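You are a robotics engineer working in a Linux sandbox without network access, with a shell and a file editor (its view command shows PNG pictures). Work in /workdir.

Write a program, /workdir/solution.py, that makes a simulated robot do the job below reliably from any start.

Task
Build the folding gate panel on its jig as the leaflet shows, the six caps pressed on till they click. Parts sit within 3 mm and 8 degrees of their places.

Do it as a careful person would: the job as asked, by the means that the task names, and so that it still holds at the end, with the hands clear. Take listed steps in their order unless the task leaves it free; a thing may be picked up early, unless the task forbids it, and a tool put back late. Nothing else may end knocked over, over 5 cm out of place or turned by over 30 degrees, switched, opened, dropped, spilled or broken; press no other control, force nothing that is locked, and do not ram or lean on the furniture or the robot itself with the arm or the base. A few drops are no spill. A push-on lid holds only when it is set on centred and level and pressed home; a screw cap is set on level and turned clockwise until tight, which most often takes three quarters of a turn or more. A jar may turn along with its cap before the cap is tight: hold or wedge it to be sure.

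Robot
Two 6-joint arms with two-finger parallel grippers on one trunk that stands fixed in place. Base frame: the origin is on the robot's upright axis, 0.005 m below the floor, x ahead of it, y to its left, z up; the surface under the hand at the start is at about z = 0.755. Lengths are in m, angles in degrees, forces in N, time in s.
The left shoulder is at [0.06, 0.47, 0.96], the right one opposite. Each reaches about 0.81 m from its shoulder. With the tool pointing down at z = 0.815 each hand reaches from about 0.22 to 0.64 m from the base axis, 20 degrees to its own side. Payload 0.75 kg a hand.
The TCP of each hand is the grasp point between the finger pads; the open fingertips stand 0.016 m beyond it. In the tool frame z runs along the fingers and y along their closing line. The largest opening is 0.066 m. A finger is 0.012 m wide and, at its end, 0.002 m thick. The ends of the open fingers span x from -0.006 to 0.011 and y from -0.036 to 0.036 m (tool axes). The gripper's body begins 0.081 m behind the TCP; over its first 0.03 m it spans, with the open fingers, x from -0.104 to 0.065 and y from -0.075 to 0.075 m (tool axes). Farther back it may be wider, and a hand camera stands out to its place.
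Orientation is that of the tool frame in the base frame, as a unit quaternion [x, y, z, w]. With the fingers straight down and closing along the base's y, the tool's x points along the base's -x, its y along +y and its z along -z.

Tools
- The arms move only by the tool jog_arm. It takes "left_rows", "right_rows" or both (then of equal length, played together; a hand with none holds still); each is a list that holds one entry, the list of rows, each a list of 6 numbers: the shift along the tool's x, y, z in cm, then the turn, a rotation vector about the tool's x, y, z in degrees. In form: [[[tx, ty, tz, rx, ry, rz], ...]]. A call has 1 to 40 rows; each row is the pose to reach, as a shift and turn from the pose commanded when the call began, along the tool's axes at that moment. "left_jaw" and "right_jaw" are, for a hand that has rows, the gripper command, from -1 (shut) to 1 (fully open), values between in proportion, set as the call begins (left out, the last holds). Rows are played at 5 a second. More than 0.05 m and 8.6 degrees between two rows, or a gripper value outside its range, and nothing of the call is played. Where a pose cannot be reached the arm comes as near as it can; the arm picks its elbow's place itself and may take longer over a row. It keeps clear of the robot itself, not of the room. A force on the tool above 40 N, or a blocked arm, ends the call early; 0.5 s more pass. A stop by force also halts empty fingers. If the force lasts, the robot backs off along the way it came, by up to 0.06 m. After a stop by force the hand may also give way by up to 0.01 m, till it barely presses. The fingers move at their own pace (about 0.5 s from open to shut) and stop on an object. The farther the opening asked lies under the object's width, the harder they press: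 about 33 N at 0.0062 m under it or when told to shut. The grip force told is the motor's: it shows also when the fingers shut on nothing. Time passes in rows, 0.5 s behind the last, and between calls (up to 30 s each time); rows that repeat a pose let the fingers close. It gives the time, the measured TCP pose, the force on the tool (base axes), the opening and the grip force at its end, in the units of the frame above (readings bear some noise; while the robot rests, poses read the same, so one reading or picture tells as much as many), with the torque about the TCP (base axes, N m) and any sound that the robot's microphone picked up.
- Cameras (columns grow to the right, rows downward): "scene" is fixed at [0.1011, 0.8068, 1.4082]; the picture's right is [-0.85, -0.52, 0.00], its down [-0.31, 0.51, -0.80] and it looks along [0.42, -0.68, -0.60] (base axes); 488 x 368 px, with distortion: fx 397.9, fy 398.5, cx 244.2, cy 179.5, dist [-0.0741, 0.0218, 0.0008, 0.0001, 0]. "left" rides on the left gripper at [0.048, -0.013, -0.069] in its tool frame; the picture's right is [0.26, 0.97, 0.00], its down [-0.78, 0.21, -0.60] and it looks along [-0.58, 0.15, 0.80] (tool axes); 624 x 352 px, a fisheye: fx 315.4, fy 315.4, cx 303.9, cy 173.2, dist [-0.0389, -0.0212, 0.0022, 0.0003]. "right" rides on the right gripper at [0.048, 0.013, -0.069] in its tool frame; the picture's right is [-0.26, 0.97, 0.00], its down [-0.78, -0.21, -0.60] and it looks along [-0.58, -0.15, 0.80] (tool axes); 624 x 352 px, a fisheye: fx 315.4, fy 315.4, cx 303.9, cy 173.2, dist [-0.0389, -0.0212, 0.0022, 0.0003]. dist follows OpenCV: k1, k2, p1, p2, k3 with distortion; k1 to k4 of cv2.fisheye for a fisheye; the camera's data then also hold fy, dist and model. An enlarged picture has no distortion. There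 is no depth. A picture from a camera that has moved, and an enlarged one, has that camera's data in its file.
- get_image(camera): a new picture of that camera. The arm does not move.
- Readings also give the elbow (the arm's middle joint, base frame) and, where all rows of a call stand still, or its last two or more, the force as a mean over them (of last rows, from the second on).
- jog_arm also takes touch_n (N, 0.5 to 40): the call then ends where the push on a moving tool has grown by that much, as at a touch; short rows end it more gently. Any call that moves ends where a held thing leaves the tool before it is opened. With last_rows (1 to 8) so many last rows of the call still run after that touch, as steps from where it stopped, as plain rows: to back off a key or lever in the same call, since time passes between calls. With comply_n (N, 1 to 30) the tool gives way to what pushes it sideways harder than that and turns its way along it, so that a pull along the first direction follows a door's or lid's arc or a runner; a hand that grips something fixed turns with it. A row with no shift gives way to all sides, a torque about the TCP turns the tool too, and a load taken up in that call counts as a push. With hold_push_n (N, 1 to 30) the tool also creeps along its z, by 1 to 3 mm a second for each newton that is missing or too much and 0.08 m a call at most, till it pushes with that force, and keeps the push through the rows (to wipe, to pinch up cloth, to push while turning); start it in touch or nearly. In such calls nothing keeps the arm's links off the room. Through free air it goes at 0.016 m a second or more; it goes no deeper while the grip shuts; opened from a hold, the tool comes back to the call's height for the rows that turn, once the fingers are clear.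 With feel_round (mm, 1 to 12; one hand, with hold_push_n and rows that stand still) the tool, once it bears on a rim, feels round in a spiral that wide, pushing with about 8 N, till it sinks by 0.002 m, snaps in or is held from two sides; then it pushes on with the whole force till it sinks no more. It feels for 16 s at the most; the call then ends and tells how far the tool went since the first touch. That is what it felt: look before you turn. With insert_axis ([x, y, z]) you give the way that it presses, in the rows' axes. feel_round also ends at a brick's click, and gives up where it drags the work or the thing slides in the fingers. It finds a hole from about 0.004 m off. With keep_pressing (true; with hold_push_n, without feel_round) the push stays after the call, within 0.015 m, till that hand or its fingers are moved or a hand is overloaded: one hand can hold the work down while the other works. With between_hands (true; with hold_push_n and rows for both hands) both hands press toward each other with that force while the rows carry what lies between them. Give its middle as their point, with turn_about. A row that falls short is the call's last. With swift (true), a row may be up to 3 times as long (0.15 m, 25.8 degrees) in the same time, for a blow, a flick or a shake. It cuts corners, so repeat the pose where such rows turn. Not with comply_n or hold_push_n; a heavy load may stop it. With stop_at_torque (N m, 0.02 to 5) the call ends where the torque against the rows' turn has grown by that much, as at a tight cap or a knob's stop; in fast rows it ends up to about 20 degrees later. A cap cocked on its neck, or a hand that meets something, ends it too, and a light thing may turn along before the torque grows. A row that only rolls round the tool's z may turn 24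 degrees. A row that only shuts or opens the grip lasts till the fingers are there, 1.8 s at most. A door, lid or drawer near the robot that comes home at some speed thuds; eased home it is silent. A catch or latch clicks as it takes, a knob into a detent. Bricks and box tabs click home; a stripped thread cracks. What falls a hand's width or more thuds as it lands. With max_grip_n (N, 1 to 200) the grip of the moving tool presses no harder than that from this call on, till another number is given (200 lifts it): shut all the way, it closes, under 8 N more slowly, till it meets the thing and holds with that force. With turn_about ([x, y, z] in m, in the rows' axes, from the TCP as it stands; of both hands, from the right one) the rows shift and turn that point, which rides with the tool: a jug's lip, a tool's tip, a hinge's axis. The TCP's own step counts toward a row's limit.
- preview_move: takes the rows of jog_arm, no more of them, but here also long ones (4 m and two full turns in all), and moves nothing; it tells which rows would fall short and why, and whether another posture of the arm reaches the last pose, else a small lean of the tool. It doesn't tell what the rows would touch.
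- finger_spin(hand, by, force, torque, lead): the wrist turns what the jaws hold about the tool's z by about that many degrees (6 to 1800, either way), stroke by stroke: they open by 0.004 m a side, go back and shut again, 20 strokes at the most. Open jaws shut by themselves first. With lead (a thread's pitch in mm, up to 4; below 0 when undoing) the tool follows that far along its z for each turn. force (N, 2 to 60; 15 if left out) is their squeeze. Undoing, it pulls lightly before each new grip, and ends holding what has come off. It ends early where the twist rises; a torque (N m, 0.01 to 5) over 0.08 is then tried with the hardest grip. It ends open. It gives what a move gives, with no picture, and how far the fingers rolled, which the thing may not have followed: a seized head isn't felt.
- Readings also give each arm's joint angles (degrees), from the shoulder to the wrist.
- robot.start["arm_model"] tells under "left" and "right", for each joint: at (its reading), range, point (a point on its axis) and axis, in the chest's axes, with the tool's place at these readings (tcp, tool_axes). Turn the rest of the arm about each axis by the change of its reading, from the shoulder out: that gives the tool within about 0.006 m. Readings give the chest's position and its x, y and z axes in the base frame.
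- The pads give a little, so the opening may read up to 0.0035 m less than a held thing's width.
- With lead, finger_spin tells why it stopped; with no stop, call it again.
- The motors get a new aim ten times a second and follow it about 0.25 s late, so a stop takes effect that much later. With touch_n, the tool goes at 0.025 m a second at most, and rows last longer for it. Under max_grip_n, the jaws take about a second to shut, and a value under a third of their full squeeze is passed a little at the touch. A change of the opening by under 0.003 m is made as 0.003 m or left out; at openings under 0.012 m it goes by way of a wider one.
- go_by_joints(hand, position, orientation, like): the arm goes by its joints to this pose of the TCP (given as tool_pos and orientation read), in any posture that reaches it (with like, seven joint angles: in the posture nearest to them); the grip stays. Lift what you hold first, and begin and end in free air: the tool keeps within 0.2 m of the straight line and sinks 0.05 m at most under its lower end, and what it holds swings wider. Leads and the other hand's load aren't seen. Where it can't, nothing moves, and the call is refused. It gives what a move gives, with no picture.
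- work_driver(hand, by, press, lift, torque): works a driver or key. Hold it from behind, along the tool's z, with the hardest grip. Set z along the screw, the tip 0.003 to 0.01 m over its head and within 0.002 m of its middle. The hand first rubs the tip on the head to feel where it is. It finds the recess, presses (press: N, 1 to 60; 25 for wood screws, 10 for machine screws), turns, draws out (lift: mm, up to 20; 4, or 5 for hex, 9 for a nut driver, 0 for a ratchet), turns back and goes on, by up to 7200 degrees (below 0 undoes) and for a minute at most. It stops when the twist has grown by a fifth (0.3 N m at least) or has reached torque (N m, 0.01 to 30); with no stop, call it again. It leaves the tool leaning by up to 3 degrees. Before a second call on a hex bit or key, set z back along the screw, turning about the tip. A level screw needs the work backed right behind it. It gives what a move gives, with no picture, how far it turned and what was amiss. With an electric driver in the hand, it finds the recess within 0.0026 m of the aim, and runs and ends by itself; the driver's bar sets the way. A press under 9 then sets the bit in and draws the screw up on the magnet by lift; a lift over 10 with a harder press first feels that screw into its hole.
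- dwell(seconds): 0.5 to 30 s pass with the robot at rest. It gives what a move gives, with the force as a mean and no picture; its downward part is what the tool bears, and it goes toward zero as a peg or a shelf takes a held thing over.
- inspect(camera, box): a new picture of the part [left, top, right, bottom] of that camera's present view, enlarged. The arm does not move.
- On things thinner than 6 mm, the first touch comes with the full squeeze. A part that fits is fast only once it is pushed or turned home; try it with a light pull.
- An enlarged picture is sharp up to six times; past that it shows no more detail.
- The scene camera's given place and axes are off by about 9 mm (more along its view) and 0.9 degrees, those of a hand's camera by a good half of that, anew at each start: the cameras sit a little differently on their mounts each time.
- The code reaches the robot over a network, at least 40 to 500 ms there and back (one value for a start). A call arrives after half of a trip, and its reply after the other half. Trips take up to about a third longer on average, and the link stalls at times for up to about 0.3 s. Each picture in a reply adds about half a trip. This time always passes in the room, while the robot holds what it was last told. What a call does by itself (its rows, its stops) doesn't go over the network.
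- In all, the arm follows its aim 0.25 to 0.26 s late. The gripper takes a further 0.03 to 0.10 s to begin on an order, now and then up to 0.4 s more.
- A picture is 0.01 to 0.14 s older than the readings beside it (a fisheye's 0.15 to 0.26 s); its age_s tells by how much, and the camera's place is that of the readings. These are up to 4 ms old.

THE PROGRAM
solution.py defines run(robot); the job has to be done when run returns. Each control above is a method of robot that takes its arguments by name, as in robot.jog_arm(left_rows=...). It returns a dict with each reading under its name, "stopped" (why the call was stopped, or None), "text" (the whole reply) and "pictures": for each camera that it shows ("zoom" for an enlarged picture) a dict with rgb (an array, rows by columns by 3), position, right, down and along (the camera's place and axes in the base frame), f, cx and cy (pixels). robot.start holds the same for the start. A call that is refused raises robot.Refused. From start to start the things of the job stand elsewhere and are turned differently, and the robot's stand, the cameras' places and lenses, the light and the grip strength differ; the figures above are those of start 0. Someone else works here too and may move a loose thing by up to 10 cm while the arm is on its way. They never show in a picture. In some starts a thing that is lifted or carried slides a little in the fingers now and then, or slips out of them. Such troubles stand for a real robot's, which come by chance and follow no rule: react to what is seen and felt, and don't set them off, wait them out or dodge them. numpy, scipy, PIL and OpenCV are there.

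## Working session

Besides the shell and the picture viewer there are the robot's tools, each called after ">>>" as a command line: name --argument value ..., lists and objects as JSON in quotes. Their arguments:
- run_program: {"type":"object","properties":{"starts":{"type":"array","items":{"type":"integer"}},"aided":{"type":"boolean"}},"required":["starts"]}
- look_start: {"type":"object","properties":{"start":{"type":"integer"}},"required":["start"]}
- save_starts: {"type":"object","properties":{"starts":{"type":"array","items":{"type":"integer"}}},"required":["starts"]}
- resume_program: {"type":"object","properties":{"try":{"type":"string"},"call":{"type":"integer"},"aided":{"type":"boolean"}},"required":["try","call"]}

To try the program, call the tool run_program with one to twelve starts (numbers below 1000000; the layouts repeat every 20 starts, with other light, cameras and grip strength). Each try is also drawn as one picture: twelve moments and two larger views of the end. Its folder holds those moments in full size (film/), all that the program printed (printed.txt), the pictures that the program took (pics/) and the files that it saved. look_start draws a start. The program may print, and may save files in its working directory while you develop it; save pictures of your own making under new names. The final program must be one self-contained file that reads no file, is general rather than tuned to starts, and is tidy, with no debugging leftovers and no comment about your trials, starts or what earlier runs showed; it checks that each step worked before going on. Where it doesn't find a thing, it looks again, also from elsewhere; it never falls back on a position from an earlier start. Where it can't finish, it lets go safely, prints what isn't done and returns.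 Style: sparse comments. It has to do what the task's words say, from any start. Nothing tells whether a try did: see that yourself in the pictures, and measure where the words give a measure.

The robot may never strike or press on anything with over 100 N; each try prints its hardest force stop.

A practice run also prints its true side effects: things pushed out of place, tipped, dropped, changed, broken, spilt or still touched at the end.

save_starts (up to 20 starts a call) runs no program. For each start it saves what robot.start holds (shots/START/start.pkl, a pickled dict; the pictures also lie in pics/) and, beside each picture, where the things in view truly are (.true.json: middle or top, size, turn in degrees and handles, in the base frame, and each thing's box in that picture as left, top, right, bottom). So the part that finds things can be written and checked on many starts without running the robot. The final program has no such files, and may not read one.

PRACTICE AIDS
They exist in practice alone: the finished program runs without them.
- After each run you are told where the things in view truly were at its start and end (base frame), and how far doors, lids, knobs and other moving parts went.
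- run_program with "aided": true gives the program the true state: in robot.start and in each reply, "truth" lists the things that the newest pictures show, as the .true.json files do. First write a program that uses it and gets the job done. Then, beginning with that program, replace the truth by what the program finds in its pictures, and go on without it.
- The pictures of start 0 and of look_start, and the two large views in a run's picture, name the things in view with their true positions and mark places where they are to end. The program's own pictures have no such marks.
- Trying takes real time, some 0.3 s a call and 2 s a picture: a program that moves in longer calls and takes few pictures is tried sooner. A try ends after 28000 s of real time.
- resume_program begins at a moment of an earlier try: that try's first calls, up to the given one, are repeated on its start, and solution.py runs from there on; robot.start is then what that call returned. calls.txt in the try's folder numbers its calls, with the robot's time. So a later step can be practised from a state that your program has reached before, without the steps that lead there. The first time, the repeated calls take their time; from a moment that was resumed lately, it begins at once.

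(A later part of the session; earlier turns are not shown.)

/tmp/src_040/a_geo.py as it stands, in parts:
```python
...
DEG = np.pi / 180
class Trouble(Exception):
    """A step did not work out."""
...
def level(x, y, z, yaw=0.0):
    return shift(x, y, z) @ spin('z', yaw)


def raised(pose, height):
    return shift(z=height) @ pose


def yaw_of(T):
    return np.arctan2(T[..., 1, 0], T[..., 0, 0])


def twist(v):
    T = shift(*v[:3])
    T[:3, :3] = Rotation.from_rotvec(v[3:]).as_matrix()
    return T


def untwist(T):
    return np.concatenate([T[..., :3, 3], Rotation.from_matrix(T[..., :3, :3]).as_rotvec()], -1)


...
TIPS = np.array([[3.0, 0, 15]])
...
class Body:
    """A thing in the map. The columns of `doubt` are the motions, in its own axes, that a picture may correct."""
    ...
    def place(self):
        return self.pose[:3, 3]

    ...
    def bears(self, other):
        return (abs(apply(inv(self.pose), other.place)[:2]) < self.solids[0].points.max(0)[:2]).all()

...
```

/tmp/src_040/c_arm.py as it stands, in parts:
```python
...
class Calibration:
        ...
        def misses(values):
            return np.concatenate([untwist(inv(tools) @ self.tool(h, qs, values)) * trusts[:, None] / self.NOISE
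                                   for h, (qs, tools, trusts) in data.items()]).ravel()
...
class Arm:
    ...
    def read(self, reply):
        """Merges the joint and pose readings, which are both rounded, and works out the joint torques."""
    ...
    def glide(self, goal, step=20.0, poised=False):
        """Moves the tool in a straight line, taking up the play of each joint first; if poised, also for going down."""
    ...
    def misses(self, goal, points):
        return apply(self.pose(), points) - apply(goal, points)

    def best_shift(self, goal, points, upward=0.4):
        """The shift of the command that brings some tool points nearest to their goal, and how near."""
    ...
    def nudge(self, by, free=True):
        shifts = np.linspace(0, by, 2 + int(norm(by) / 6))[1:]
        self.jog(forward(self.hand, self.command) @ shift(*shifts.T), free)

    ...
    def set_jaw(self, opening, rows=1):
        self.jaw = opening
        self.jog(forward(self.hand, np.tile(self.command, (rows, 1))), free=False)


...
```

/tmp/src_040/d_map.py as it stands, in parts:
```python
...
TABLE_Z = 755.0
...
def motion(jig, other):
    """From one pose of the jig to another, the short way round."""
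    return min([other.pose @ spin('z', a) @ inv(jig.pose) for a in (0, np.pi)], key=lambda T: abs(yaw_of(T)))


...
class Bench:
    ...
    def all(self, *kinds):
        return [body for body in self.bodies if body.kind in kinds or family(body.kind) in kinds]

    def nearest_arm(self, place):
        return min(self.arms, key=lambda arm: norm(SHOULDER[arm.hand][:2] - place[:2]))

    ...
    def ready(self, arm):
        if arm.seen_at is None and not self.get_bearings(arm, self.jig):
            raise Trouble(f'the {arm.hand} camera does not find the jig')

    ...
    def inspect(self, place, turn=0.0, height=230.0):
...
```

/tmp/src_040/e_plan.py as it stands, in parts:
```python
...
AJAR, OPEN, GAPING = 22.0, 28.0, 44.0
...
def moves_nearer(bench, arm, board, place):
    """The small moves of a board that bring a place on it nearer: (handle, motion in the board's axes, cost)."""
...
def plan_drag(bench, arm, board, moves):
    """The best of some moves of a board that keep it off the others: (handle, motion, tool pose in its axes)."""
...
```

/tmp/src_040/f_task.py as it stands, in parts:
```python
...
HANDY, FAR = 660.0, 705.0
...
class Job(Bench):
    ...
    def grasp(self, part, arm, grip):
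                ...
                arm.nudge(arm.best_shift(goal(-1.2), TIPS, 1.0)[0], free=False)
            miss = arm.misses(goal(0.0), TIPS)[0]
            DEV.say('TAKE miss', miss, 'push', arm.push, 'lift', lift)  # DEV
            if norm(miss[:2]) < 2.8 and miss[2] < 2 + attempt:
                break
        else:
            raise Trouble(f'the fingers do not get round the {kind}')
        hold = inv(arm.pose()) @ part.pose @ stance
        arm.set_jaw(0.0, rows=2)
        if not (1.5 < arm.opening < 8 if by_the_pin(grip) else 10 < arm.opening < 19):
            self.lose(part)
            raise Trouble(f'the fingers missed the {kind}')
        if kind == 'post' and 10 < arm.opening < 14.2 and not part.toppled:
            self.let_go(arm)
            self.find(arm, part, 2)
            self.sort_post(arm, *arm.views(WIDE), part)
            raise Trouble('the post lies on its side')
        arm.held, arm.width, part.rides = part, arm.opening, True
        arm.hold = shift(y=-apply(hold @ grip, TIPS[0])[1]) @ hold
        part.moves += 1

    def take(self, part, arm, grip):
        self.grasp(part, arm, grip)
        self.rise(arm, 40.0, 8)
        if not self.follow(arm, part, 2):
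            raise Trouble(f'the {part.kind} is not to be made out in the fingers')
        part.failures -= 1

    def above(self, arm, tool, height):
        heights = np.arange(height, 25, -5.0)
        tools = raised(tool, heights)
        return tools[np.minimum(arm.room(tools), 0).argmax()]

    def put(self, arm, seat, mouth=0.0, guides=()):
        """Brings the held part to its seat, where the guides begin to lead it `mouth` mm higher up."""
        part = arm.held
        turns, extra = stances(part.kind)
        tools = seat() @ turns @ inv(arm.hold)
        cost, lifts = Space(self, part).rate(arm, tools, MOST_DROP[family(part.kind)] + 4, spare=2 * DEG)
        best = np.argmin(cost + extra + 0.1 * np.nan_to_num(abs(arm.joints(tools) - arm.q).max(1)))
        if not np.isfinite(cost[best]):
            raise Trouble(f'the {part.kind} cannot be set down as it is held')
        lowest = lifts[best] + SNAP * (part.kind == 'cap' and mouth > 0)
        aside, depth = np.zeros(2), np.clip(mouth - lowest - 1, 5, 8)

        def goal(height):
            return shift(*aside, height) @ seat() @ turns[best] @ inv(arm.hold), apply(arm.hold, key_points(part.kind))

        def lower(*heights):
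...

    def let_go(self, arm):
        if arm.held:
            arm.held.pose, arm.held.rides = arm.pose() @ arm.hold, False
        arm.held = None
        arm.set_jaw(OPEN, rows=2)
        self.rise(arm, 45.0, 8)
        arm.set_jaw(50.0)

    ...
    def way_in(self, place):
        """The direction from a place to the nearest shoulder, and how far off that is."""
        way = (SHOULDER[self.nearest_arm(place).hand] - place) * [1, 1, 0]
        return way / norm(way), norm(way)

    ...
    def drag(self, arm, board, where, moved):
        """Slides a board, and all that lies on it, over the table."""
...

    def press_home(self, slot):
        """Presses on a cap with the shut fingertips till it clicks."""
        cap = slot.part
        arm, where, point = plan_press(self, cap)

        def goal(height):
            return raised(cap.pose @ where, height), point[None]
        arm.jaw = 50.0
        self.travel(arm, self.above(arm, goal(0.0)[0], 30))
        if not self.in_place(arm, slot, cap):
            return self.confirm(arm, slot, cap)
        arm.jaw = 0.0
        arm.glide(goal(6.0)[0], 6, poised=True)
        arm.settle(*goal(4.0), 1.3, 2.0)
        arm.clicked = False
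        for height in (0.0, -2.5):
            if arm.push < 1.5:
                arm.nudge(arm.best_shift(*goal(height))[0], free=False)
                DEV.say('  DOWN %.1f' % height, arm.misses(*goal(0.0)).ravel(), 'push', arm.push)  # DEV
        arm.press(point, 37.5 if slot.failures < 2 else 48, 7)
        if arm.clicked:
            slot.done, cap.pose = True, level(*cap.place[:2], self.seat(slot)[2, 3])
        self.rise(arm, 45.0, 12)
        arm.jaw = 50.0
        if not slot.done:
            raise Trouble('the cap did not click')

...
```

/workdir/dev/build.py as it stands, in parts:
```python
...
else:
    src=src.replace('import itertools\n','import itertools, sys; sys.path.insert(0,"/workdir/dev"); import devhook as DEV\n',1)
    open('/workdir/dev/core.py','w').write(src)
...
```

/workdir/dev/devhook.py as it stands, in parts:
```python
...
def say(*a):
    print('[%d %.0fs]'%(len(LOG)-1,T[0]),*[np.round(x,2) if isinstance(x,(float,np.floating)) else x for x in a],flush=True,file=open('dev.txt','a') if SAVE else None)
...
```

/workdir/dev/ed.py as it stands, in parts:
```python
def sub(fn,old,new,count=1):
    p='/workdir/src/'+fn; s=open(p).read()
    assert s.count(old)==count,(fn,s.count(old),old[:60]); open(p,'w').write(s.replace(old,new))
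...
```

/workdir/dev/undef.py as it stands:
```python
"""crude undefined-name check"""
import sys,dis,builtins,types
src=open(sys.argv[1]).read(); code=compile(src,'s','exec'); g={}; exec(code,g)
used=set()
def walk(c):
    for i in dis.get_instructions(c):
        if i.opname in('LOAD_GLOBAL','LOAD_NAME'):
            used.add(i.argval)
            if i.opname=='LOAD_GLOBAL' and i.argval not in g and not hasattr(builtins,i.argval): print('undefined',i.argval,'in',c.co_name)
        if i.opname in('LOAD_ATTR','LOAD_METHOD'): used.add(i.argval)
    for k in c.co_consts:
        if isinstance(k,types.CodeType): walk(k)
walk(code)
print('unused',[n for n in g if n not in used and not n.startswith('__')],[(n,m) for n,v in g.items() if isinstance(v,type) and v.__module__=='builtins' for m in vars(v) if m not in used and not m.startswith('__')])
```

```bash
cd /workdir && cat src/d_map.py
```

```text
# ---------------------------------------------------------------- the bench

TABLE_Z = 755.0
CLEAR = TABLE_Z + 110
TRAYS = ('post tray', 'slat tray')
STOCK = {'slat tray': ('plain slat', 'riveted slat', 'cap'), 'post tray': ('post', 'spacer')}
SIGHTS = (((0, 0), 0), ((-70, -40), 0.7), ((-30, 60), -0.7), ((110, -90), 0.7), ((110, 90), -0.7),
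          ((-130, 140), 0), ((-130, -140), 0))
PARTS = {'post': 3, 'riveted slat': 2, 'plain slat': 2, 'spacer': 4, 'cap': 6}


def motion(jig, other):
    """From one pose of the jig to another, the short way round."""
    return min([other.pose @ spin('z', a) @ inv(jig.pose) for a in (0, np.pi)], key=lambda T: abs(yaw_of(T)))


class Relief:
    """Heights of some bodies on a 1 mm grid."""

    CORNER = np.array([-200.0, -1300.0])

    def __init__(self, bodies, margin=0):
        self.grid = np.full((1300, 2600), TABLE_Z, np.float32)
        clouds = [apply(body.pose, solid.points) for body in bodies for solid in body.solids]
        for cloud in sorted(clouds, key=lambda c: c[:, 2].max()):
            corners = (cloud[:, :2] - self.CORNER)[:, ::-1].round().astype(np.int32)
            cv2.fillConvexPoly(self.grid, cv2.convexHull(np.ascontiguousarray(corners)), cloud[:, 2].max())
        if margin:
            self.grid = cv2.dilate(self.grid, cv2.getStructuringElement(cv2.MORPH_ELLIPSE, (2 * margin + 1,) * 2))

    def under(self, points):
        cells = np.clip((points[..., :2] - self.CORNER).round(), 0, np.subtract(self.grid.shape, 1)).astype(int)
        return self.grid[cells[..., 0], cells[..., 1]]


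class Bench:
    """The map of the things on the table, and the two arms that look at them."""

    def __init__(self, robot):
        calibration = Calibration()
        self.arms = [Arm(robot, hand, calibration) for hand in SIDE]
        self.bodies, self.jig = [], None
        self.parked, self.leads, self.surveyed = set(), [], False
        self.daring, self.misfits, self.mishaps = 0.0, 0, []

    def all(self, *kinds):
        return [body for body in self.bodies if body.kind in kinds or family(body.kind) in kinds]

    def nearest_arm(self, place):
        return min(self.arms, key=lambda arm: norm(SHOULDER[arm.hand][:2] - place[:2]))

    def park(self, arm):
        if arm not in self.parked:
            self.rise(arm)
            rest = backward(arm.hand, tool_pose(320, 440 * SIDE[arm.hand], 1080, 0, 10 * DEG))
            arm.swing(self.route(arm, np.r_[rest[:5], arm.q[5]]))
            self.parked.add(arm)

    def rise(self, arm, lift=None, step=20.0):
        """Lifts the tool straight up, by default clear of all parts, and draws it in where the arm is too short."""
        tool = arm.pose()
        lift = CLEAR - tool[2, 3] if lift is None else lift
        inward = (SHOULDER[arm.hand] - tool[:3, 3])[:2]
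        if lift > 15:
            goals = shift(*(np.arange(0, 80, 4)[:, None] * inward / norm(inward)).T, lift) @ tool
            arm.glide(goals[np.minimum(arm.room(goals), -3 * DEG).argmax()], step)

    def travel(self, arm, tool):
        """Takes one arm to a pose above the table, with the other out of its way."""
        for other in self.arms:
            if other is not arm:
                self.park(other)
        self.parked.discard(arm)
        q = arm.joints(tool)
        if joint_room(arm.hand, q) < -4 * DEG:
            raise Trouble(f'the {arm.hand} arm cannot reach there')
        self.rise(arm, min(CLEAR, tool[2, 3]) - arm.pose()[2, 3])
        arm.swing(self.route(arm, q))

    def route(self, arm, goal):
        """Stops for a move by the joints, drawn in and up as far as the hand and its load need to pass clear."""
        points = np.r_[np.concatenate(PALM), [[0, 0, 16]]]
        if arm.held:
            points = np.r_[points, apply(arm.hold, arm.held.solids[0].points)]
        for share in np.linspace(0, 1, 7):
            stops = np.array([arm.q, arm.q, goal, goal])
            stops[1:3, 1:3] += share * (np.array([-5, 0]) * DEG - stops[1:3, 1:3])
            swept = apply(arm.pose(np.r_[np.linspace(stops[1], stops[2], 25), stops[::3]]), points)
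            lowest, beyond = swept[..., 2].min(1), intrusion(self, swept, 15) if self.jig else np.zeros(27)
            if lowest.min() > min(lowest[-2:].min() - 3, TABLE_Z + 90) and beyond.max() < beyond[-2:].max() + 3:
                break
        return stops[1:] if share else [goal]

    def hover(self, arm, place, height, turn=0.0):
        """Puts the camera where it looks down on a place, which it sees best just ahead of the fingers."""
        outward = place[:2] - SHOULDER[arm.hand][:2]
        bearing = np.arctan2(outward[1], outward[0])
        aside, back = [g.ravel() for g in np.meshgrid(np.arange(-90, 91, 10) * DEG, np.arange(0.25 * height, 500, 20))]
        heading = bearing + aside
        tools = tool_pose(place[0] - back * np.cos(heading), place[1] - back * np.sin(heading),
                          TABLE_Z + height - 85, heading, 35 * DEG)
        q = arm.joints(tools)
        cost = (back / 50 + abs(aside - turn) + 0.3 * abs(q - arm.q).max(1) + 100 * (joint_room(arm.hand, q) < 0)
                + (intrusion(self, tools[:, None, :3, 3], 60) if self.jig else 0))
        self.travel(arm, tools[np.nanargmin(cost)])

    def hand(self, arm, traced=False):
        hand = Body('hand', arm.pose(), hand_solids(arm.opening, traced))
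        hand.rides = not traced
        return hand

    def look(self, arm, reach=0.0, views=None):
        """Corrects the arm's pose, the map and the hold on a part by new pictures. Tells whether they fit the map."""
        views = views or arm.views(WIDE, NARROW)
        sought = {body: body.doubt for body in self.bodies if body.doubt.size}
        camera, doubt = arm.pose() @ arm.mount, arm.camera_doubt()
        good = (self.register(arm, views, camera, doubt, sought, reach)
                or self.register(arm, views, camera, 3 * doubt, sought, 3 * reach))
        if self.jig.edges > 80 and self.jig.detail < 0.42:
            found = self.refind_jig(arm, views, camera, doubt)
            if found is not None:
                good = self.register(arm, views, found, 0.3 * doubt, sought, reach)
        for body in self.bodies:
            body.loosen(0)
        self.misfits = 0 if good and not any(board.astray for board in self.all('jig', 'tray')) else self.misfits + 1
        return good

    def register(self, arm, views, camera, doubt, sought, reach):
        """One try at fitting the map to the pictures. Only the bodies sought keep their new poses."""
        if arm.held:
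            arm.held.pose = camera @ inv(arm.mount) @ arm.hold
        height = max(camera[2, 3] - TABLE_Z, 100)
        reach = max(reach, 3, 1.5 * norm([doubt[0] + height * doubt[4], doubt[1] - height * doubt[3]]))
        before = [body.pose for body in self.bodies]
        for body in self.bodies:
            body.doubt = sought.get(body, body.loosen(0 if body is self.jig else 0.15 if body.slot else 0.7).doubt)
        hand = self.hand(arm)
        hand.pose = camera @ inv(arm.mount)
        found = fit(self.bodies + [hand], camera, doubt, views, reach)
        fixed = [body for body in self.bodies if not body.rides]
        edges, matched = sum(b.edges for b in fixed), sum(b.edges * b.match for b in fixed)
        good = matched > max(20, 0.45 * edges - 50)
        if good:
            arm.found_at(found, min(1.0, matched / 200))
        if arm.held and arm.held.match > 0.6:
            arm.hold = arm.mount @ inv(found) @ arm.held.pose
        for body, pose in zip(self.bodies, before):
            if not (good and body in sought and body.match > 0.35):
                body.pose = pose
        if arm.held:
            arm.held.pose = arm.pose() @ arm.hold
        DEV.looked(arm, self, 'look', arm.hand[0], 'reach %.0f match %.0f/%.0f jig %.2f %.2f' % (reach, matched, edges, self.jig.match, self.jig.detail), 'cam', untwist(inv(camera) @ found) / [1, 1, 1, DEG, DEG, DEG])  # DEV
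        return good

    def refind_jig(self, arm, views, camera, doubt):
        """Seeks the jig by itself, since it may have been pushed. Gives the camera's pose if that fits better."""
        trials = []
        for x, y in ((0, 0), (-12, 0), (12, 0), (0, -12), (0, 12)):
            jig = Body('jig', self.jig.pose @ shift(x, y)).loosen(5)
            hand = self.hand(arm)
            hand.pose = camera @ inv(arm.mount)
            cover = [Body(b.kind, hand.pose @ arm.hold if b.rides else b.pose) for b in self.all(*PARTS)]
            trials.append((jig, fit([jig, hand] + cover, camera, doubt, views, 12, traced=1)))
        jig, found = max(trials, key=lambda trial: trial[0].quality)
        DEV.say('  jig %.2f %.2f -> %.2f %.2f' % (self.jig.match, self.jig.detail, jig.match, jig.detail), untwist(inv(self.jig.pose) @ jig.pose)[[0, 1, 5]] / [1, 1, DEG])  # DEV
        if jig.quality < max(0.55, self.jig.quality + 0.15):
            return None
        self.move_jig(motion(self.jig, jig))
        return found

    def move_jig(self, moved):
        for body in self.bodies:
            if body is self.jig or body.slot:
                body.pose = moved @ body.pose

    def get_bearings(self, arm, last_seen):
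        """Finds the open fingers and the jig in the camera of an arm whose pose is only roughly known."""
        arm.set_jaw(66.0)
        side = SIDE[arm.hand]
        places = [last_seen.place] * 3 if last_seen else [[470, 60 * side], [470, 480 * side], [250, 850 * side]]
        for place, turn in zip(places, (0.6 * side, 0.0, -0.6 * side)):
            self.hover(arm, np.array(place, float), 400, turn)
            views = arm.views(WIDE, NARROW, MEDIUM)
            hand = self.hand(arm, traced=True)
            camera = fit([hand], hand.pose @ arm.mount, np.diag([4, 4, 4, 0.004, 0.004, 0.004]), views[1:2], 12)
            DEV.say('fingers', hand.match, hand.edges, untwist(inv(arm.mount) @ inv(hand.pose) @ camera)[:3], arm.white)  # DEV
            if hand.match < 0.6:
                continue
            arm.mount = inv(hand.pose) @ camera
            trials = []
            for pose in spot('jig', views[0], camera, [hand], TABLE_Z, camera[:2, 3], 550, 4):
                jig = Body('jig', pose).loosen(30)
                found = fit([jig, self.hand(arm)], camera, arm.camera_doubt(), views[1:], 45)
                trials.append((jig.match * (jig.edges > 150), jig, found))
            DEV.say('jig', [(round(j.match, 2), round(j.edges)) for _, j, _ in trials])  # DEV
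            match, jig, found = max(trials, key=lambda t: t[0], default=(0, None, None))
            if match > 0.6:
                if not self.jig:
                    self.jig = jig.loosen(0)
                    self.bodies.append(jig)
                arm.found_at(motion(jig, self.jig) @ found, 0.5)
                self.look(arm, views=views[1:])
                self.discover_trays(arm, views[::2])
                return True
        return False

    def ready(self, arm):
        if arm.seen_at is None and not self.get_bearings(arm, self.jig):
            raise Trouble(f'the {arm.hand} camera does not find the jig')

    def try_out(self, arm, views, trials, reach, instead=None, handicap=lambda body: 0.05):
        """The one of some trial bodies that can be fitted to the pictures best, if it beats the body it stands for."""
        for body in trials:
            near = [b for b in self.bodies if b is not instead
                    and norm(b.place - body.place) < b.solids[0].radius + body.solids[0].radius + 60]
            fit([body, self.hand(arm)] + near, arm.pose() @ arm.mount, np.zeros((6, 0)), views,
                np.clip(3 * abs(body.doubt).max(), 1.5, reach), traced=1)
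        body = max(trials, key=lambda b: b.quality - handicap(b) - 3 / (b.edges + 10))
        DEV.event('try', kind=body.kind, pose=body.pose, all=[(round(b.match, 2), round(b.detail, 2), round(b.edges)) for b in trials])  # DEV
        if instead: DEV.say('  retry %.2f %.2f' % (instead.match, instead.detail), body.match, body.detail, trials.index(body), body.middle - instead.middle)  # DEV
        if body.match > 0.55 and body.edges > 25 and not (instead and body.quality < instead.quality + handicap(body)):
            return body.loosen(0)
        return None

    def follow(self, arm, part, doubt):
        """Corrects a part's pose by a look; where it fits badly, tries how else it may lie. Tells if it was seen."""
        def unfix(body, scale, upward=0.0):
            if part.rides:
                return body.slacken(arm.pose(), scale * doubt, 0.015 * arm.by_the_pin)
            return body.loosen(scale * doubt, upward * is_bar(part.kind))

        def handicap(body):
            way = untwist(inv(part.pose) @ body.pose)
            far = 0.03 * norm(body.middle - part.middle) + 0.15 * norm(way[3:])
            return 0.08 + min(far, 0.15) if part.rides else 0.05 if is_bar(part.kind) else 0.05 + 0.03 * body.toppled
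        views, before = arm.views(WIDE, NARROW), arm.pose() @ arm.hold if part.rides else part.pose
        unfix(part, 1)
        DEV_hold = arm.hold  # DEV
        good = self.look(arm, 2.5 * doubt, views)
        if min(part.match, part.detail) < (0.59 if is_bar(part.kind) and part.rides else 0.75):
            trials = [unfix(Body(part.kind, before), 0.3), unfix(Body(part.kind, before), 3, 5)]
            trials += [unfix(Body(part.kind, pose), 2 / doubt) for pose in self.other_poses(arm, part)]
            best = self.try_out(arm, views, trials, 12, part, handicap)
            if best:
                part.pose, part.match, part.detail = best.pose, best.match, best.detail
                if part.rides:
                    arm.hold = inv(arm.pose()) @ best.pose
        self.sort_slats(arm, views[1])
        if part.kind == 'cap' and part.match > 0.5 and abs(part.pose[2, 2]) > 0.9 and not part.rides:
            self.sort_cap(arm, views[1], part)
        DEV.say('  %s %.2f %.2f/%d w %.1f' % ('load' if part.rides else 'part', part.match, part.detail, part.edges, arm.opening), untwist(inv(DEV_hold) @ arm.hold if part.rides else inv(before) @ part.pose) / [1, 1, 1, DEG, DEG, DEG])  # DEV
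        return (good or part.rides) and part.match > 0.5

    def other_poses(self, arm, part):
        poses = list(part.pose @ shift(y=np.array([-7.0, 7, -14, 14, -22, 22]))) if is_bar(part.kind) else []
        if part.rides:
            tips = arm.pose() @ shift(*TIPS[0])
            moves = [shift(-4.0), shift(4.0), shift(z=4.0)]
            if part.kind == 'spacer':
                moves += [spin('y', -25 * DEG), spin('y', 25 * DEG)]
            if arm.by_the_pin:
                poses, tips, moves = [], shift(*tips[:3, 3]), spin('z', np.arange(-45, 46, 5) * DEG)
            return poses or tips @ moves @ inv(tips) @ part.pose
        relief = Relief([b for b in self.bodies if b is not part], 3)
        ray = part.middle - apply(arm.pose(), arm.mount[:3, 3])
        for floor in {self.floor(part.kind, shift(*aside) @ part.upright, relief) for aside in turned([(9, 0)])}:
            pose = shift(*ray / ray[2] * (floor - part.upright[2, 3])) @ part.upright
            if self.floor(part.kind, pose, relief) == floor:
                poses += ([pose @ inv(part.upright) @ part.pose] if part.kind == 'post' else
                          [pose, *pose @ on_its_side(part.kind)])
        return poses

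    def sort_slats(self, arm, view):
        """Tells the slats apart by the colour of the brass rivet."""
        camera = arm.pose() @ arm.mount
        patch = np.dstack([*np.mgrid[-4:4.1:0.5, -12:12.1:0.5], np.full((17, 49), 8)])
        for slat in self.spare('slat'):
            pixels = view.pixels(apply(inv(camera) @ slat.pose, patch))
            middle = pixels[::8, 16:33:8].reshape(-1, 2)
            shown = view.shows(middle) & (cast([self.hand(arm)], camera, view.rays(middle))[2] < 0)
            if shown.all() and slat.match > 0.6 and not (arm.held or slat.moves):
                tints = tint(view.colours(pixels))
                brassy = np.sort(tints[..., 1] * (tints[..., 0] > 0), axis=None)[-24]
                DEV.event('rivet', value=brassy, pose=slat.pose)  # DEV
                slat.kind = 'riveted slat' if brassy > 0.12 else 'plain slat'
                slat.solids = SHAPES[slat.kind]

    def sort_cap(self, arm, view, cap):
        """Tells by its dark hole if a cap stands on its head."""
        rings = np.reshape(turned([(1.2, 0), (4.8, 0)]), (2, -1, 3)) + cap.middle + [0, 0, CAP_TOP / 2]
        inner, outer = np.median(view.colours(view.pixels(apply(inv(arm.pose() @ arm.mount), rings))).mean(-1), 1) + 2
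        if (inner < 0.55 * outer) != cap.toppled:
            cap.pose = cap.pose @ shift(z=CAP_TOP) @ spin('y', np.pi)

    def sort_post(self, arm, view, post):
        """Tells to which side the pins of a fallen post stick out: they cross all that runs along it."""
        def pins_seen(pose):
            points = [[[0, y + along, z] for y in (-PIN_Y, PIN_Y) for along in range(-11, 12)] for z in range(19, 29)]
            pixels = view.pixels(apply(inv(arm.pose() @ arm.mount) @ pose, points))
            line = view.colours(pixels).mean((0, 2)).reshape(2, -1)
            ridges = np.median([line[:, 7:-7] - line[:, :-14], line[:, 7:-7] - line[:, 14:], 0 * line[:, 14:]], 0)
            return np.sqrt(abs(ridges).max(1)).sum()
        poses = raised(post.upright, -0.8) @ on_its_side('post')
        DEV.say('  pins', *[pins_seen(pose) for pose in poses])  # DEV
        post.pose = max(poses, key=pins_seen)

    def floor(self, kind, pose, relief):
        """The height at which a part comes to rest there."""
        line = SHAPES[kind][0].points.max(0) * [0.3, 0.9, 0] * np.linspace(-1, 1, 41)[:, None]
        return relief.under(apply(pose, line * is_bar(kind))).max()

    def discover_trays(self, arm, views):
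        camera, view = arm.pose() @ arm.mount, views[0]
        face = np.dstack([*np.mgrid[-110:110:4, -110:110:4], np.full((55, 55), 20)])
        for pose in spot('post tray', view, camera, [self.hand(arm)], TABLE_Z, camera[:2, 3],
                         1.6 * (camera[2, 3] - TABLE_Z), 4, self.all('jig', 'tray')):
            green = likeness(view.colours(view.pixels(apply(inv(camera) @ pose, face))), [GREEN]).mean()
            kinds = [kind for kind in TRAYS if not self.all(kind)
                     and (self.all('post') or (green > 0.04) == (kind == 'post tray'))]
            if kinds and all(norm(b.place - pose[:3, 3]) > 190 for b in self.all('jig', 'tray')):
                trials = [Body(kind, pose @ spin('z', a)).loosen(25) for kind in kinds for a in (0, 90 * DEG)]
                tray = self.try_out(arm, views, trials, 25)
                if tray and tray.match > 0.7 and tray.edges > 60 and self.visible(arm, view, tray) > 0.6:
                    self.bodies.append(tray)

    def visible(self, arm, view, body):
        """The share of a body's top that is in the picture and not behind the hand."""
        camera = arm.pose() @ arm.mount
        grid = np.array(list(itertools.product(np.linspace(-1, 1, 7), np.linspace(-1, 1, 7), [1])))
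        pixels = view.pixels(apply(inv(camera) @ body.pose, grid * body.solids[0].points.max(0)))
        return np.mean(view.shows(pixels) & (cast([self.hand(arm)], camera, view.rays(pixels))[2] < 0))

    def coloured(self, arm, view, body):
        """How much of what should show of a body has its colour."""
        camera, solid = arm.pose() @ arm.mount, body.solids[0]
        grid = np.array(list(itertools.product(np.linspace(-0.8, 0.8, 11), np.linspace(-0.8, 0.8, 21), [1])))
        pixels = view.pixels(apply(inv(camera) @ body.pose, grid * solid.points.max(0)))
        _, stuff, owner = cast(self.bodies + [self.hand(arm)], camera, view.rays(pixels))
        shown = view.shows(pixels) & (owner == self.bodies.index(body)) & (stuff == solid.stuff)
        return likeness(view.colours(pixels[None]), [solid.stuff])[0, shown].sum() / max(shown.sum(), 20)

    def discover(self, arm, views):
        """Adds to the map what the pictures show and it still lacks."""
        camera = arm.pose() @ arm.mount
        eye, hand = camera[:3, 3], self.hand(arm)
        height = eye[2] - TABLE_Z
        if len(self.all('tray')) < 2:
            self.discover_trays(arm, views)
        for kinds, tray, z in ((['post'], 0, TRAY), (['plain slat', 'riveted slat'], 1, 20.5), (['spacer'], 0, 20.0),
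                               (['cap'], 1, TRAY)):
            relief = Relief([b for b in self.bodies if not b.rides], 3)
            if not self.lacking(*kinds) or not self.all(TRAYS[tray]):
                continue
            for pose in spot(kinds[0], views[0], camera, [hand], TABLE_Z + z, eye, 1.25 * height, 10):
                if not self.lacking(*kinds) or self.taken(kinds[0], pose):
                    continue
                rest = self.floor(kinds[0], pose, relief)
                on_tray = (abs(apply(inv(self.all(TRAYS[tray])[0].pose), pose[:3, 3])[:2]) < 105).all()
                drops = {round(pose[2, 3] - rest, 1)} | ({0} if on_tray else set())
                ray = pose[:3, 3] + [0, 0, SHAPES[kinds[0]][0].middle[2]] - eye
                poses = [shift(*(-ray / ray[2] * drop)) @ pose @ shift(y=along) for drop in drops
                         for along in ((0, -12, 12) if is_bar(kinds[0]) else (0,))]
                body = self.try_out(arm, views, [Body(self.lacking(*kinds)[0], p).loosen(7) for p in poses], 7)
                if body and not self.taken(body.kind, body.pose):
                    self.bodies.append(body)
                    if not self.lacking(*kinds) and not self.surveyed:
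                        self.orient_tray(arm, views, body.kind)
        self.sort_slats(arm, views[-1])

    def orient_tray(self, arm, views, kind):
        """A tray's outline is much the same every way round, but its bars lie lengthways and off its middle."""
        bars = self.all(family(kind))
        for tray in self.all(family(kind) + ' tray'):
            row = level(*np.mean([b.place[:2] for b in bars], axis=0), TABLE_Z, yaw_of(bars[0].pose))
            trials = [Body(tray.kind, row @ spin('z', angle) @ shift(31.5)).loosen(8) for angle in (0, np.pi)]
            best = self.try_out(arm, views, trials, 8, tray, lambda body: -1.0)
            if best and norm(best.place - tray.place) < 30:
                tray.pose = best.pose

    def taken(self, kind, pose):
        """Whether a mapped part is already there."""
        for body in self.all(*PARTS):
            size = body.solids[0].points.max(0)[:2] + 4
            if ((abs(apply(inv(body.pose), pose[:3, 3])[:2]) < size).all() and not body.rides
                    and (body.slot is None or family(body.kind) == family(kind))):
                return True
        return False

    def lacking(self, *kinds):
        return [kind for kind in kinds or PARTS if len(self.all(kind)) < PARTS[kind]]

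    def spare(self, kind):
        return [body for body in self.all(kind) if not body.slot]

    def inspect(self, place, turn=0.0, height=230.0):
        arm = self.nearest_arm(place)
        try:
            self.ready(arm)
            self.hover(arm, place, height, turn)
        except Trouble as trouble:
            print(f'Looking elsewhere: {trouble}.')
            return
        if arm.jaw < 66:
            arm.set_jaw(66.0)
        views = arm.views(MEDIUM, NARROW)
        for tray in self.all('tray'):
            tray.loosen(4)
        if self.look(arm, 8, views):
            self.discover(arm, views)

    def start_afresh(self):
        """Maps the table anew, for when the pictures no longer fit the map. What is fitted stays on the jig."""
        jig, bodies = self.jig, self.bodies
        self.bodies, self.jig, self.misfits = [], None, 0
        if not any(self.get_bearings(arm, jig) for arm in self.arms[::-1]):
            self.bodies, self.jig = bodies, jig
            raise Trouble('the jig is not to be seen')
        self.surveyed = False
        for body in bodies:
            if body.slot:
                body.pose = motion(jig, self.jig) @ body.pose
                self.bodies.append(body)

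    def survey(self, kind):
        """Looks around till the map holds the jig, the trays and a spare part of that kind."""
        if not self.jig or self.misfits > 2:
            self.start_afresh()
        for turn, place in itertools.product((0, 0.9), self.leads):
            if self.lacking():
                self.inspect(place, turn)
        self.leads = []
        bearing = np.arctan2(*self.jig.place[1::-1])
        for angle in (-90, 90, 130, -130, -50, 50):
            if len(self.all('tray')) < 2:
                self.inspect(apply(level(*self.jig.place, bearing + angle * DEG), [280, 0, 0]), height=360)
        if len(self.all('tray')) < 2:
            raise Trouble('a tray is not to be seen')
        for tray, kinds in STOCK.items():
            for offset, turn in SIGHTS[:3]:
                if not self.surveyed and (self.lacking(*kinds) or not turn):
                    self.inspect(self.all(tray)[0].place[:2] + offset, turn)
        self.surveyed = True
        boards = sorted(self.all('jig', 'tray'), key=lambda board: kind not in STOCK.get(board.kind, ()))
        for board, (offset, turn) in itertools.product(boards, SIGHTS):
            if not self.spare(kind):
                self.inspect(board.place[:2] + offset, turn)
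        if not self.spare(kind):
            raise Trouble(f'no spare {kind} is to be seen')


def intrusion(bench, points, margin=0.0):
    """How far each set of points reaches behind the jig, where the leaflet stands, or past the trays' ends."""
    seen = spin('z', -np.arctan2(*bench.jig.place[1::-1]))
    ahead, aside, up = np.moveaxis(apply(seen, points), -1, 0)
    back = apply(seen @ bench.jig.pose, bench.jig.solids[0].points)[:, 0].max()
    depth = np.minimum(ahead - back - 25 + margin - 0.2 * (up - TABLE_Z), 330 - abs(aside))
    ends = [-300, 300] + [apply(seen, tray.place)[1] for tray in bench.all('tray')]
    return np.max([0 * up, depth, aside - max(ends) - 270 + margin, min(ends) - 270 - aside + margin], (0, -1))
```

```bash
cd /workdir && cat dev/show.py | head -20; python dev/show.py 040_start20007 0.6 950 963 && ls -la /tmp/l.png
```

```text
import sys,cv2,glob,numpy as np
run=sys.argv[1];sc=float(sys.argv[2]);ims=[]
for a in sys.argv[3:]:
    n,_,k=a.partition(':');im=cv2.imread('/workdir/runs/%s/fit/%04d.jpg'%(run,int(n)))
    P=[im[:,i:i+624] for i in range(0,im.shape[1],624)]
    for p in([P[int(k)]] if k else P):
        p=cv2.resize(p,None,fx=sc,fy=sc,interpolation=cv2.INTER_AREA);cv2.putText(p,a,(3,16),0,.55,(0,255,255),1,cv2.LINE_AA);ims.append(p)
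c=min(len(ims),max(1,int(1600/ims[0].shape[1])))
if len(ims)==4 and c==3:c=2
while len(ims)%c: ims.append(ims[0]*0)
cv2.imwrite('/tmp/l.png',np.vstack([np.hstack(ims[i:i+c]) for i in range(0,len(ims),c)]))
-rw-r--r-- 1 agent agent 607538 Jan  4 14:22 /tmp/l.png
```

View /tmp/l.png

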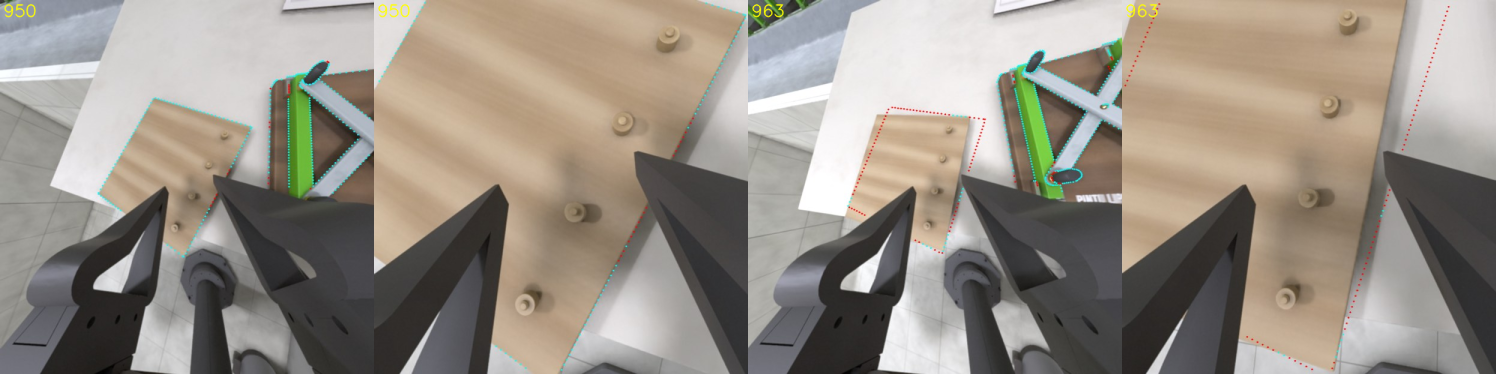

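```bash
cd /workdir && cat > /tmp/e1.py <<'EOF'
import sys; sys.path.insert(0,'/workdir/dev')
from ed import *
F='f_task.py'
sub(F,"def let_go(self, arm):","def let_go(self, arm, opening=OPEN):")
sub(F,"        arm.set_jaw(OPEN, rows=2)\n","        arm.set_jaw(opening, rows=2)\n")
s=open('/workdir/src/'+F).read()
a=s.index("        arm.set_jaw(0.0, rows=2)\n        if abs(arm.opening - width) > 3:")
b=s.index("    def press_home(self, slot):")
new='''        arm.set_jaw(0.0, rows=2)
        hold = inv(board.pose) @ arm.pose()
        goal = board.pose @ moved @ hold
        try:
            if abs(arm.opening - width) > 3:
                raise Trouble(f'the fingers got no hold on the {board.kind}')
            arm.glide(goal, 5)
            for _ in range(3):
                DEV.say('  DRAG', arm.misses(goal, TIPS)[0], arm.opening)  # DEV
                if norm(arm.misses(goal, TIPS)[:, :2]) > 5:
                    arm.nudge(arm.best_shift(goal, TIPS)[0], free=False)
            arm.glide(arm.pose())
        finally:
            pose = arm.pose() @ inv(hold)
            moved = level(*pose[:2, 3], TABLE_Z, yaw_of(pose)) @ inv(board.pose)
            for body in [body for body in self.bodies if board.bears(body)]:
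                body.pose = moved @ body.pose
            self.let_go(arm, opening)
            self.inspect(board.place[:2])

    def draw_nearer(self, board, place):
        """Draws a board a little nearer if a place on it is far off. Tells whether it did."""
        drawn = [norm(home.place - board.place) for _, _, home in self.drags if home.kind == board.kind]
        if self.way_in(place)[1] < FAR or max(drawn, default=0) > 80:
            return False
        arm = self.nearest_arm(place)
        self.ready(arm)
        handle, moved, where = plan_drag(self, arm, board, moves_nearer(self, arm, board, place))
        self.drags.append((arm, handle, Body(board.kind, board.pose)))
        self.drag(arm, board, where, moved)
        return True

    def put_boards_back(self):
        while self.drags:
            arm, handle, home = drag = self.drags.pop()
            for board in self.all(home.kind):
                back = untwist(inv(board.pose) @ motion(board, home) @ board.pose)
                if norm(back[:3]) > 12 and norm(back[3:]) < 45 * DEG:
                    moves = [(handle, raised(twist(share * back), 3.0), 60 * (1 - share)) for share in (1, 0.8, 0.6)]
                    _, moved, where = plan_drag(self, arm, board, moves)
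                    self.drags.append(drag)
                    self.drag(arm, board, where, moved)
                    self.drags.pop()

'''
open('/workdir/src/'+F,'w').write(s[:a]+new+s[b:])
EOF
python /tmp/e1.py && grep -n "def bears" -A6 src/a_geo.py && grep -n "def loosen" -A14 src/a_geo.py && grep -n "def astray" -B1 -A4 src/a_geo.py && grep -n "class Body" -A14 src/a_geo.py; grep -n "def restore" -A25 dev/devhook.py; grep -n "def checkpoint" -A16 dev/devhook.py; cat dev/build.py; ls runs/040_start20007/cp | tr '\n' ' '
```

```text
285:    def bears(self, other):
286-        return (abs(apply(inv(self.pose), other.place)[:2]) < self.solids[0].points.max(0)[:2]).all()
287-
288-    def loosen(self, across, upward=0.0):
289-        """Allows for a thing to lie elsewhere on its support."""
290-        turn = 0.01 if self.solids[0].radius > 20 else 0.08 * self.toppled
291-        doubt = np.zeros((6, 5))
288:    def loosen(self, across, upward=0.0):
289-        """Allows for a thing to lie elsewhere on its support."""
290-        turn = 0.01 if self.solids[0].radius > 20 else 0.08 * self.toppled
291-        doubt = np.zeros((6, 5))
292-        doubt[:3, :3] = self.pose[:3, :3].T * [across, across, upward]
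293-        doubt[3, 3], doubt[3:, 4] = turn * upward, turn * across * self.pose[2, :3]
294-        self.doubt = doubt[:, doubt.any(0)]
295-        return self
296-
297-    def slacken(self, tool, slip, swivel=0.0):
298-        """Allows for a held part to have slid, or swung about the fingertips."""
299-        seen = inv(self.pose) @ tool
300-        turns = np.c_[seen[:3, :3] * ([0.004, 0.02, 0.004] if is_bar(self.kind) else [0.002, 0.01, 0.002]),
301-                      [0, 0, swivel]]
302-        swings = np.cross(apply(seen, TIPS[0]), turns.T).T
281-    @property
282:    def astray(self):
283-        return self.edges > 150 and self.match < 0.3
284-
285-    def bears(self, other):
286-        return (abs(apply(inv(self.pose), other.place)[:2]) < self.solids[0].points.max(0)[:2]).all()
249:class Body:
250-    """A thing in the map. The columns of `doubt` are the motions, in its own axes, that a picture may correct."""
251-
252-    def __init__(self, kind, pose, solids=None):
253-        self.kind, self.pose, self.solids = kind, pose, solids or SHAPES[kind]
254-        self.doubt = np.zeros((6, 0))
255-        self.rides = False
256-        self.slot = None
257-        self.failures = self.moves = 0
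258-        self.edges, self.match, self.detail = 0, 0.0, 0.0
259-
260-    @property
261-    def place(self):
262-        return self.pose[:3, 3]
263-
59:def restore(fn,g,robot=None):
60-    class U(pickle.Unpickler):
61-        def persistent_load(s,p): return robot if p=='robot' else g[p]
62-    job=U(open(fn,'rb')).load(); BASE[0]=int(os.path.basename(fn)[:-4])
63-    for b in job.bodies: b.solids=g['SHAPES'][b.kind]
64-    return job
50:def checkpoint(job):
51-    if not SAVE: return
52-    os.makedirs('cp',exist_ok=True)
53-    class P(pickle.Pickler):
54-        def persistent_id(s,o):
55-            if isinstance(o,Proxy): return 'robot'
56-            if isinstance(o,type) and G.get(o.__name__) is o and o.__name__ not in('Rotation',): return o.__name__
57-    P(open('cp/%d.pkl'%(len(LOG)-1+BASE[0]),'wb')).dump(job)
58-BASE=[0]
59-def restore(fn,g,robot=None):
60-    class U(pickle.Unpickler):
61-        def persistent_load(s,p): return robot if p=='robot' else g[p]
62-    job=U(open(fn,'rb')).load(); BASE[0]=int(os.path.basename(fn)[:-4])
63-    for b in job.bodies: b.solids=g['SHAPES'][b.kind]
64-    return job
import sys,glob,re
src=''.join(open(f).read() for f in sorted(glob.glob('/workdir/src/[a-y]_*.py')))
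if len(sys.argv)>1 and sys.argv[1]=='final':
    out='\n'.join(l for l in src.split('\n') if not l.endswith('# DEV'))
    open('/workdir/solution.py','w').write(out)
else:
    src=src.replace('import itertools\n','import itertools, sys; sys.path.insert(0,"/workdir/dev"); import devhook as DEV\n',1)
    open('/workdir/dev/core.py','w').write(src)
    if len(sys.argv)>1 and sys.argv[1]!='core':
        extra=open(sys.argv[1]).read() if sys.argv[1]!='dev' else ''
        open('/workdir/solution.py','w').write(src+'\n'+extra+'\nrun=DEV.wrap(run,globals())\n')
105.pkl 146.pkl 202.pkl 246.pkl 27.pkl 296.pkl 336.pkl 355.pkl 391.pkl 433.pkl 474.pkl 505.pkl 539.pkl 572.pkl 594.pkl 601.pkl 621.pkl 629.pkl 662.pkl 696.pkl 738.pkl 777.pkl 817.pkl 831.pkl 874.pkl 910.pkl 
```

```bash
cd /workdir && python dev/build.py dev && python dev/undef.py solution.py; cat dev/stands.py | head -30; python dev/stands.py 2>&1 | tail -30 | cut -c1-160
```

```text
unused [] []
import sys; sys.path.insert(0,'/workdir/dev')
from offline import *
import os,collections
G=collections.defaultdict(list)
def r(p): return round(min(norm((np.array(p)-SHOULDER[h])[:2]) for h in SIDE))
for s in sorted(int(os.path.basename(d)) for d in glob.glob('/workdir/shots/*') if os.path.basename(d).isdigit()):
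    T=truth(s); j=[t for t in T if 'jig' in t['name']]
    if not j: print(s,'?'); continue
    j=j[0]; J=level(*np.multiply(j['centre'],1000),j['yaw']*DEG)
    far=max(r(apply(J,[x,y,0])) for x in(-125,0,125) for y in(-85,85))
    f=lambda n:[r(np.multiply(t['centre'],1000)) for t in T if t['name'].endswith(n)] or [0]
    G[(s%20,round(J[0,3]/20),round(J[1,3]/20))].append((s,round(J[0,3]),round(J[1,3]),round(J[2,3]),far,max(f('post')),min(f('spacer')),max(f('spacer')),max(f('slat')),min(f('cap')),max(f('cap'))))
for k in sorted(G):
    v=G[k][0]
    if abs(v[2])>200 or v[4]>725: print(k[0],[x[0] for x in G[k]][:4],len(G[k]),'jig',*v[1:4],'pin',v[4],'post',v[5],'spacer',*v[6:8],'slat',v[8],'cap',*v[9:])
print(sum(map(len,G.values())),len(G))
0 [0, 20, 300, 320] 8 jig 495 57 766 pin 726 post 466 spacer 446 574 slat 587 cap 419 549
0 [380] 1 jig 586 -637 770 pin 701 post 811 spacer 668 842 slat 569 cap 484 593
1 [5001] 1 jig 450 -649 765 pin 570 post 739 spacer 0 0 slat 471 cap 348 550
1 [1, 21, 41] 3 jig 451 -649 758 pin 571 post 739 spacer 565 707 slat 471 cap 348 512
2 [442] 1 jig 461 -717 770 pin 621 post 718 spacer 541 674 slat 470 cap 392 507
3 [323] 1 jig 628 -703 770 pin 737 post 827 spacer 646 747 slat 587 cap 456 625
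4 [5004] 1 jig 396 -210 752 pin 576 post 568 spacer 503 669 slat 328 cap 221 335
4 [24] 1 jig 449 -693 770 pin 593 post 756 spacer 579 659 slat 444 cap 380 483
4 [4] 1 jig 495 -225 753 pin 650 post 655 spacer 582 733 slat 423 cap 316 516
5 [25, 45] 2 jig 602 -580 770 pin 698 post 836 spacer 657 782 slat 480 cap 347 505
6 [5006] 1 jig 611 -652 770 pin 704 post 854 spacer 675 724 slat 556 cap 473 644
9 [29] 1 jig 568 -631 769 pin 671 post 783 spacer 605 686 slat 455 cap 313 488
10 [5010] 1 jig 504 -777 769 pin 648 post 734 spacer 554 667 slat 585 cap 457 668
11 [11, 311, 391, 451] 4 jig 525 83 768 pin 728 post 406 spacer 368 514 slat 598 cap 449 581
12 [5012] 1 jig 458 -756 770 pin 633 post 678 spacer 509 663 slat 541 cap 479 557
13 [313, 333] 2 jig 578 -688 770 pin 684 post 754 spacer 601 770 slat 553 cap 475 634
14 [454] 1 jig 541 -628 769 pin 646 post 743 spacer 571 717 slat 423 cap 352 463
16 [36, 316] 2 jig 616 -686 770 pin 717 post 777 spacer 604 747 slat 584 cap 508 613
17 [357, 377] 2 jig 620 -692 769 pin 738 post 828 spacer 661 816 slat 525 cap 405 608
19 [359] 1 jig 641 -563 769 pin 728 post 829 spacer 657 803 slat 494 cap 346 544
160 52
```

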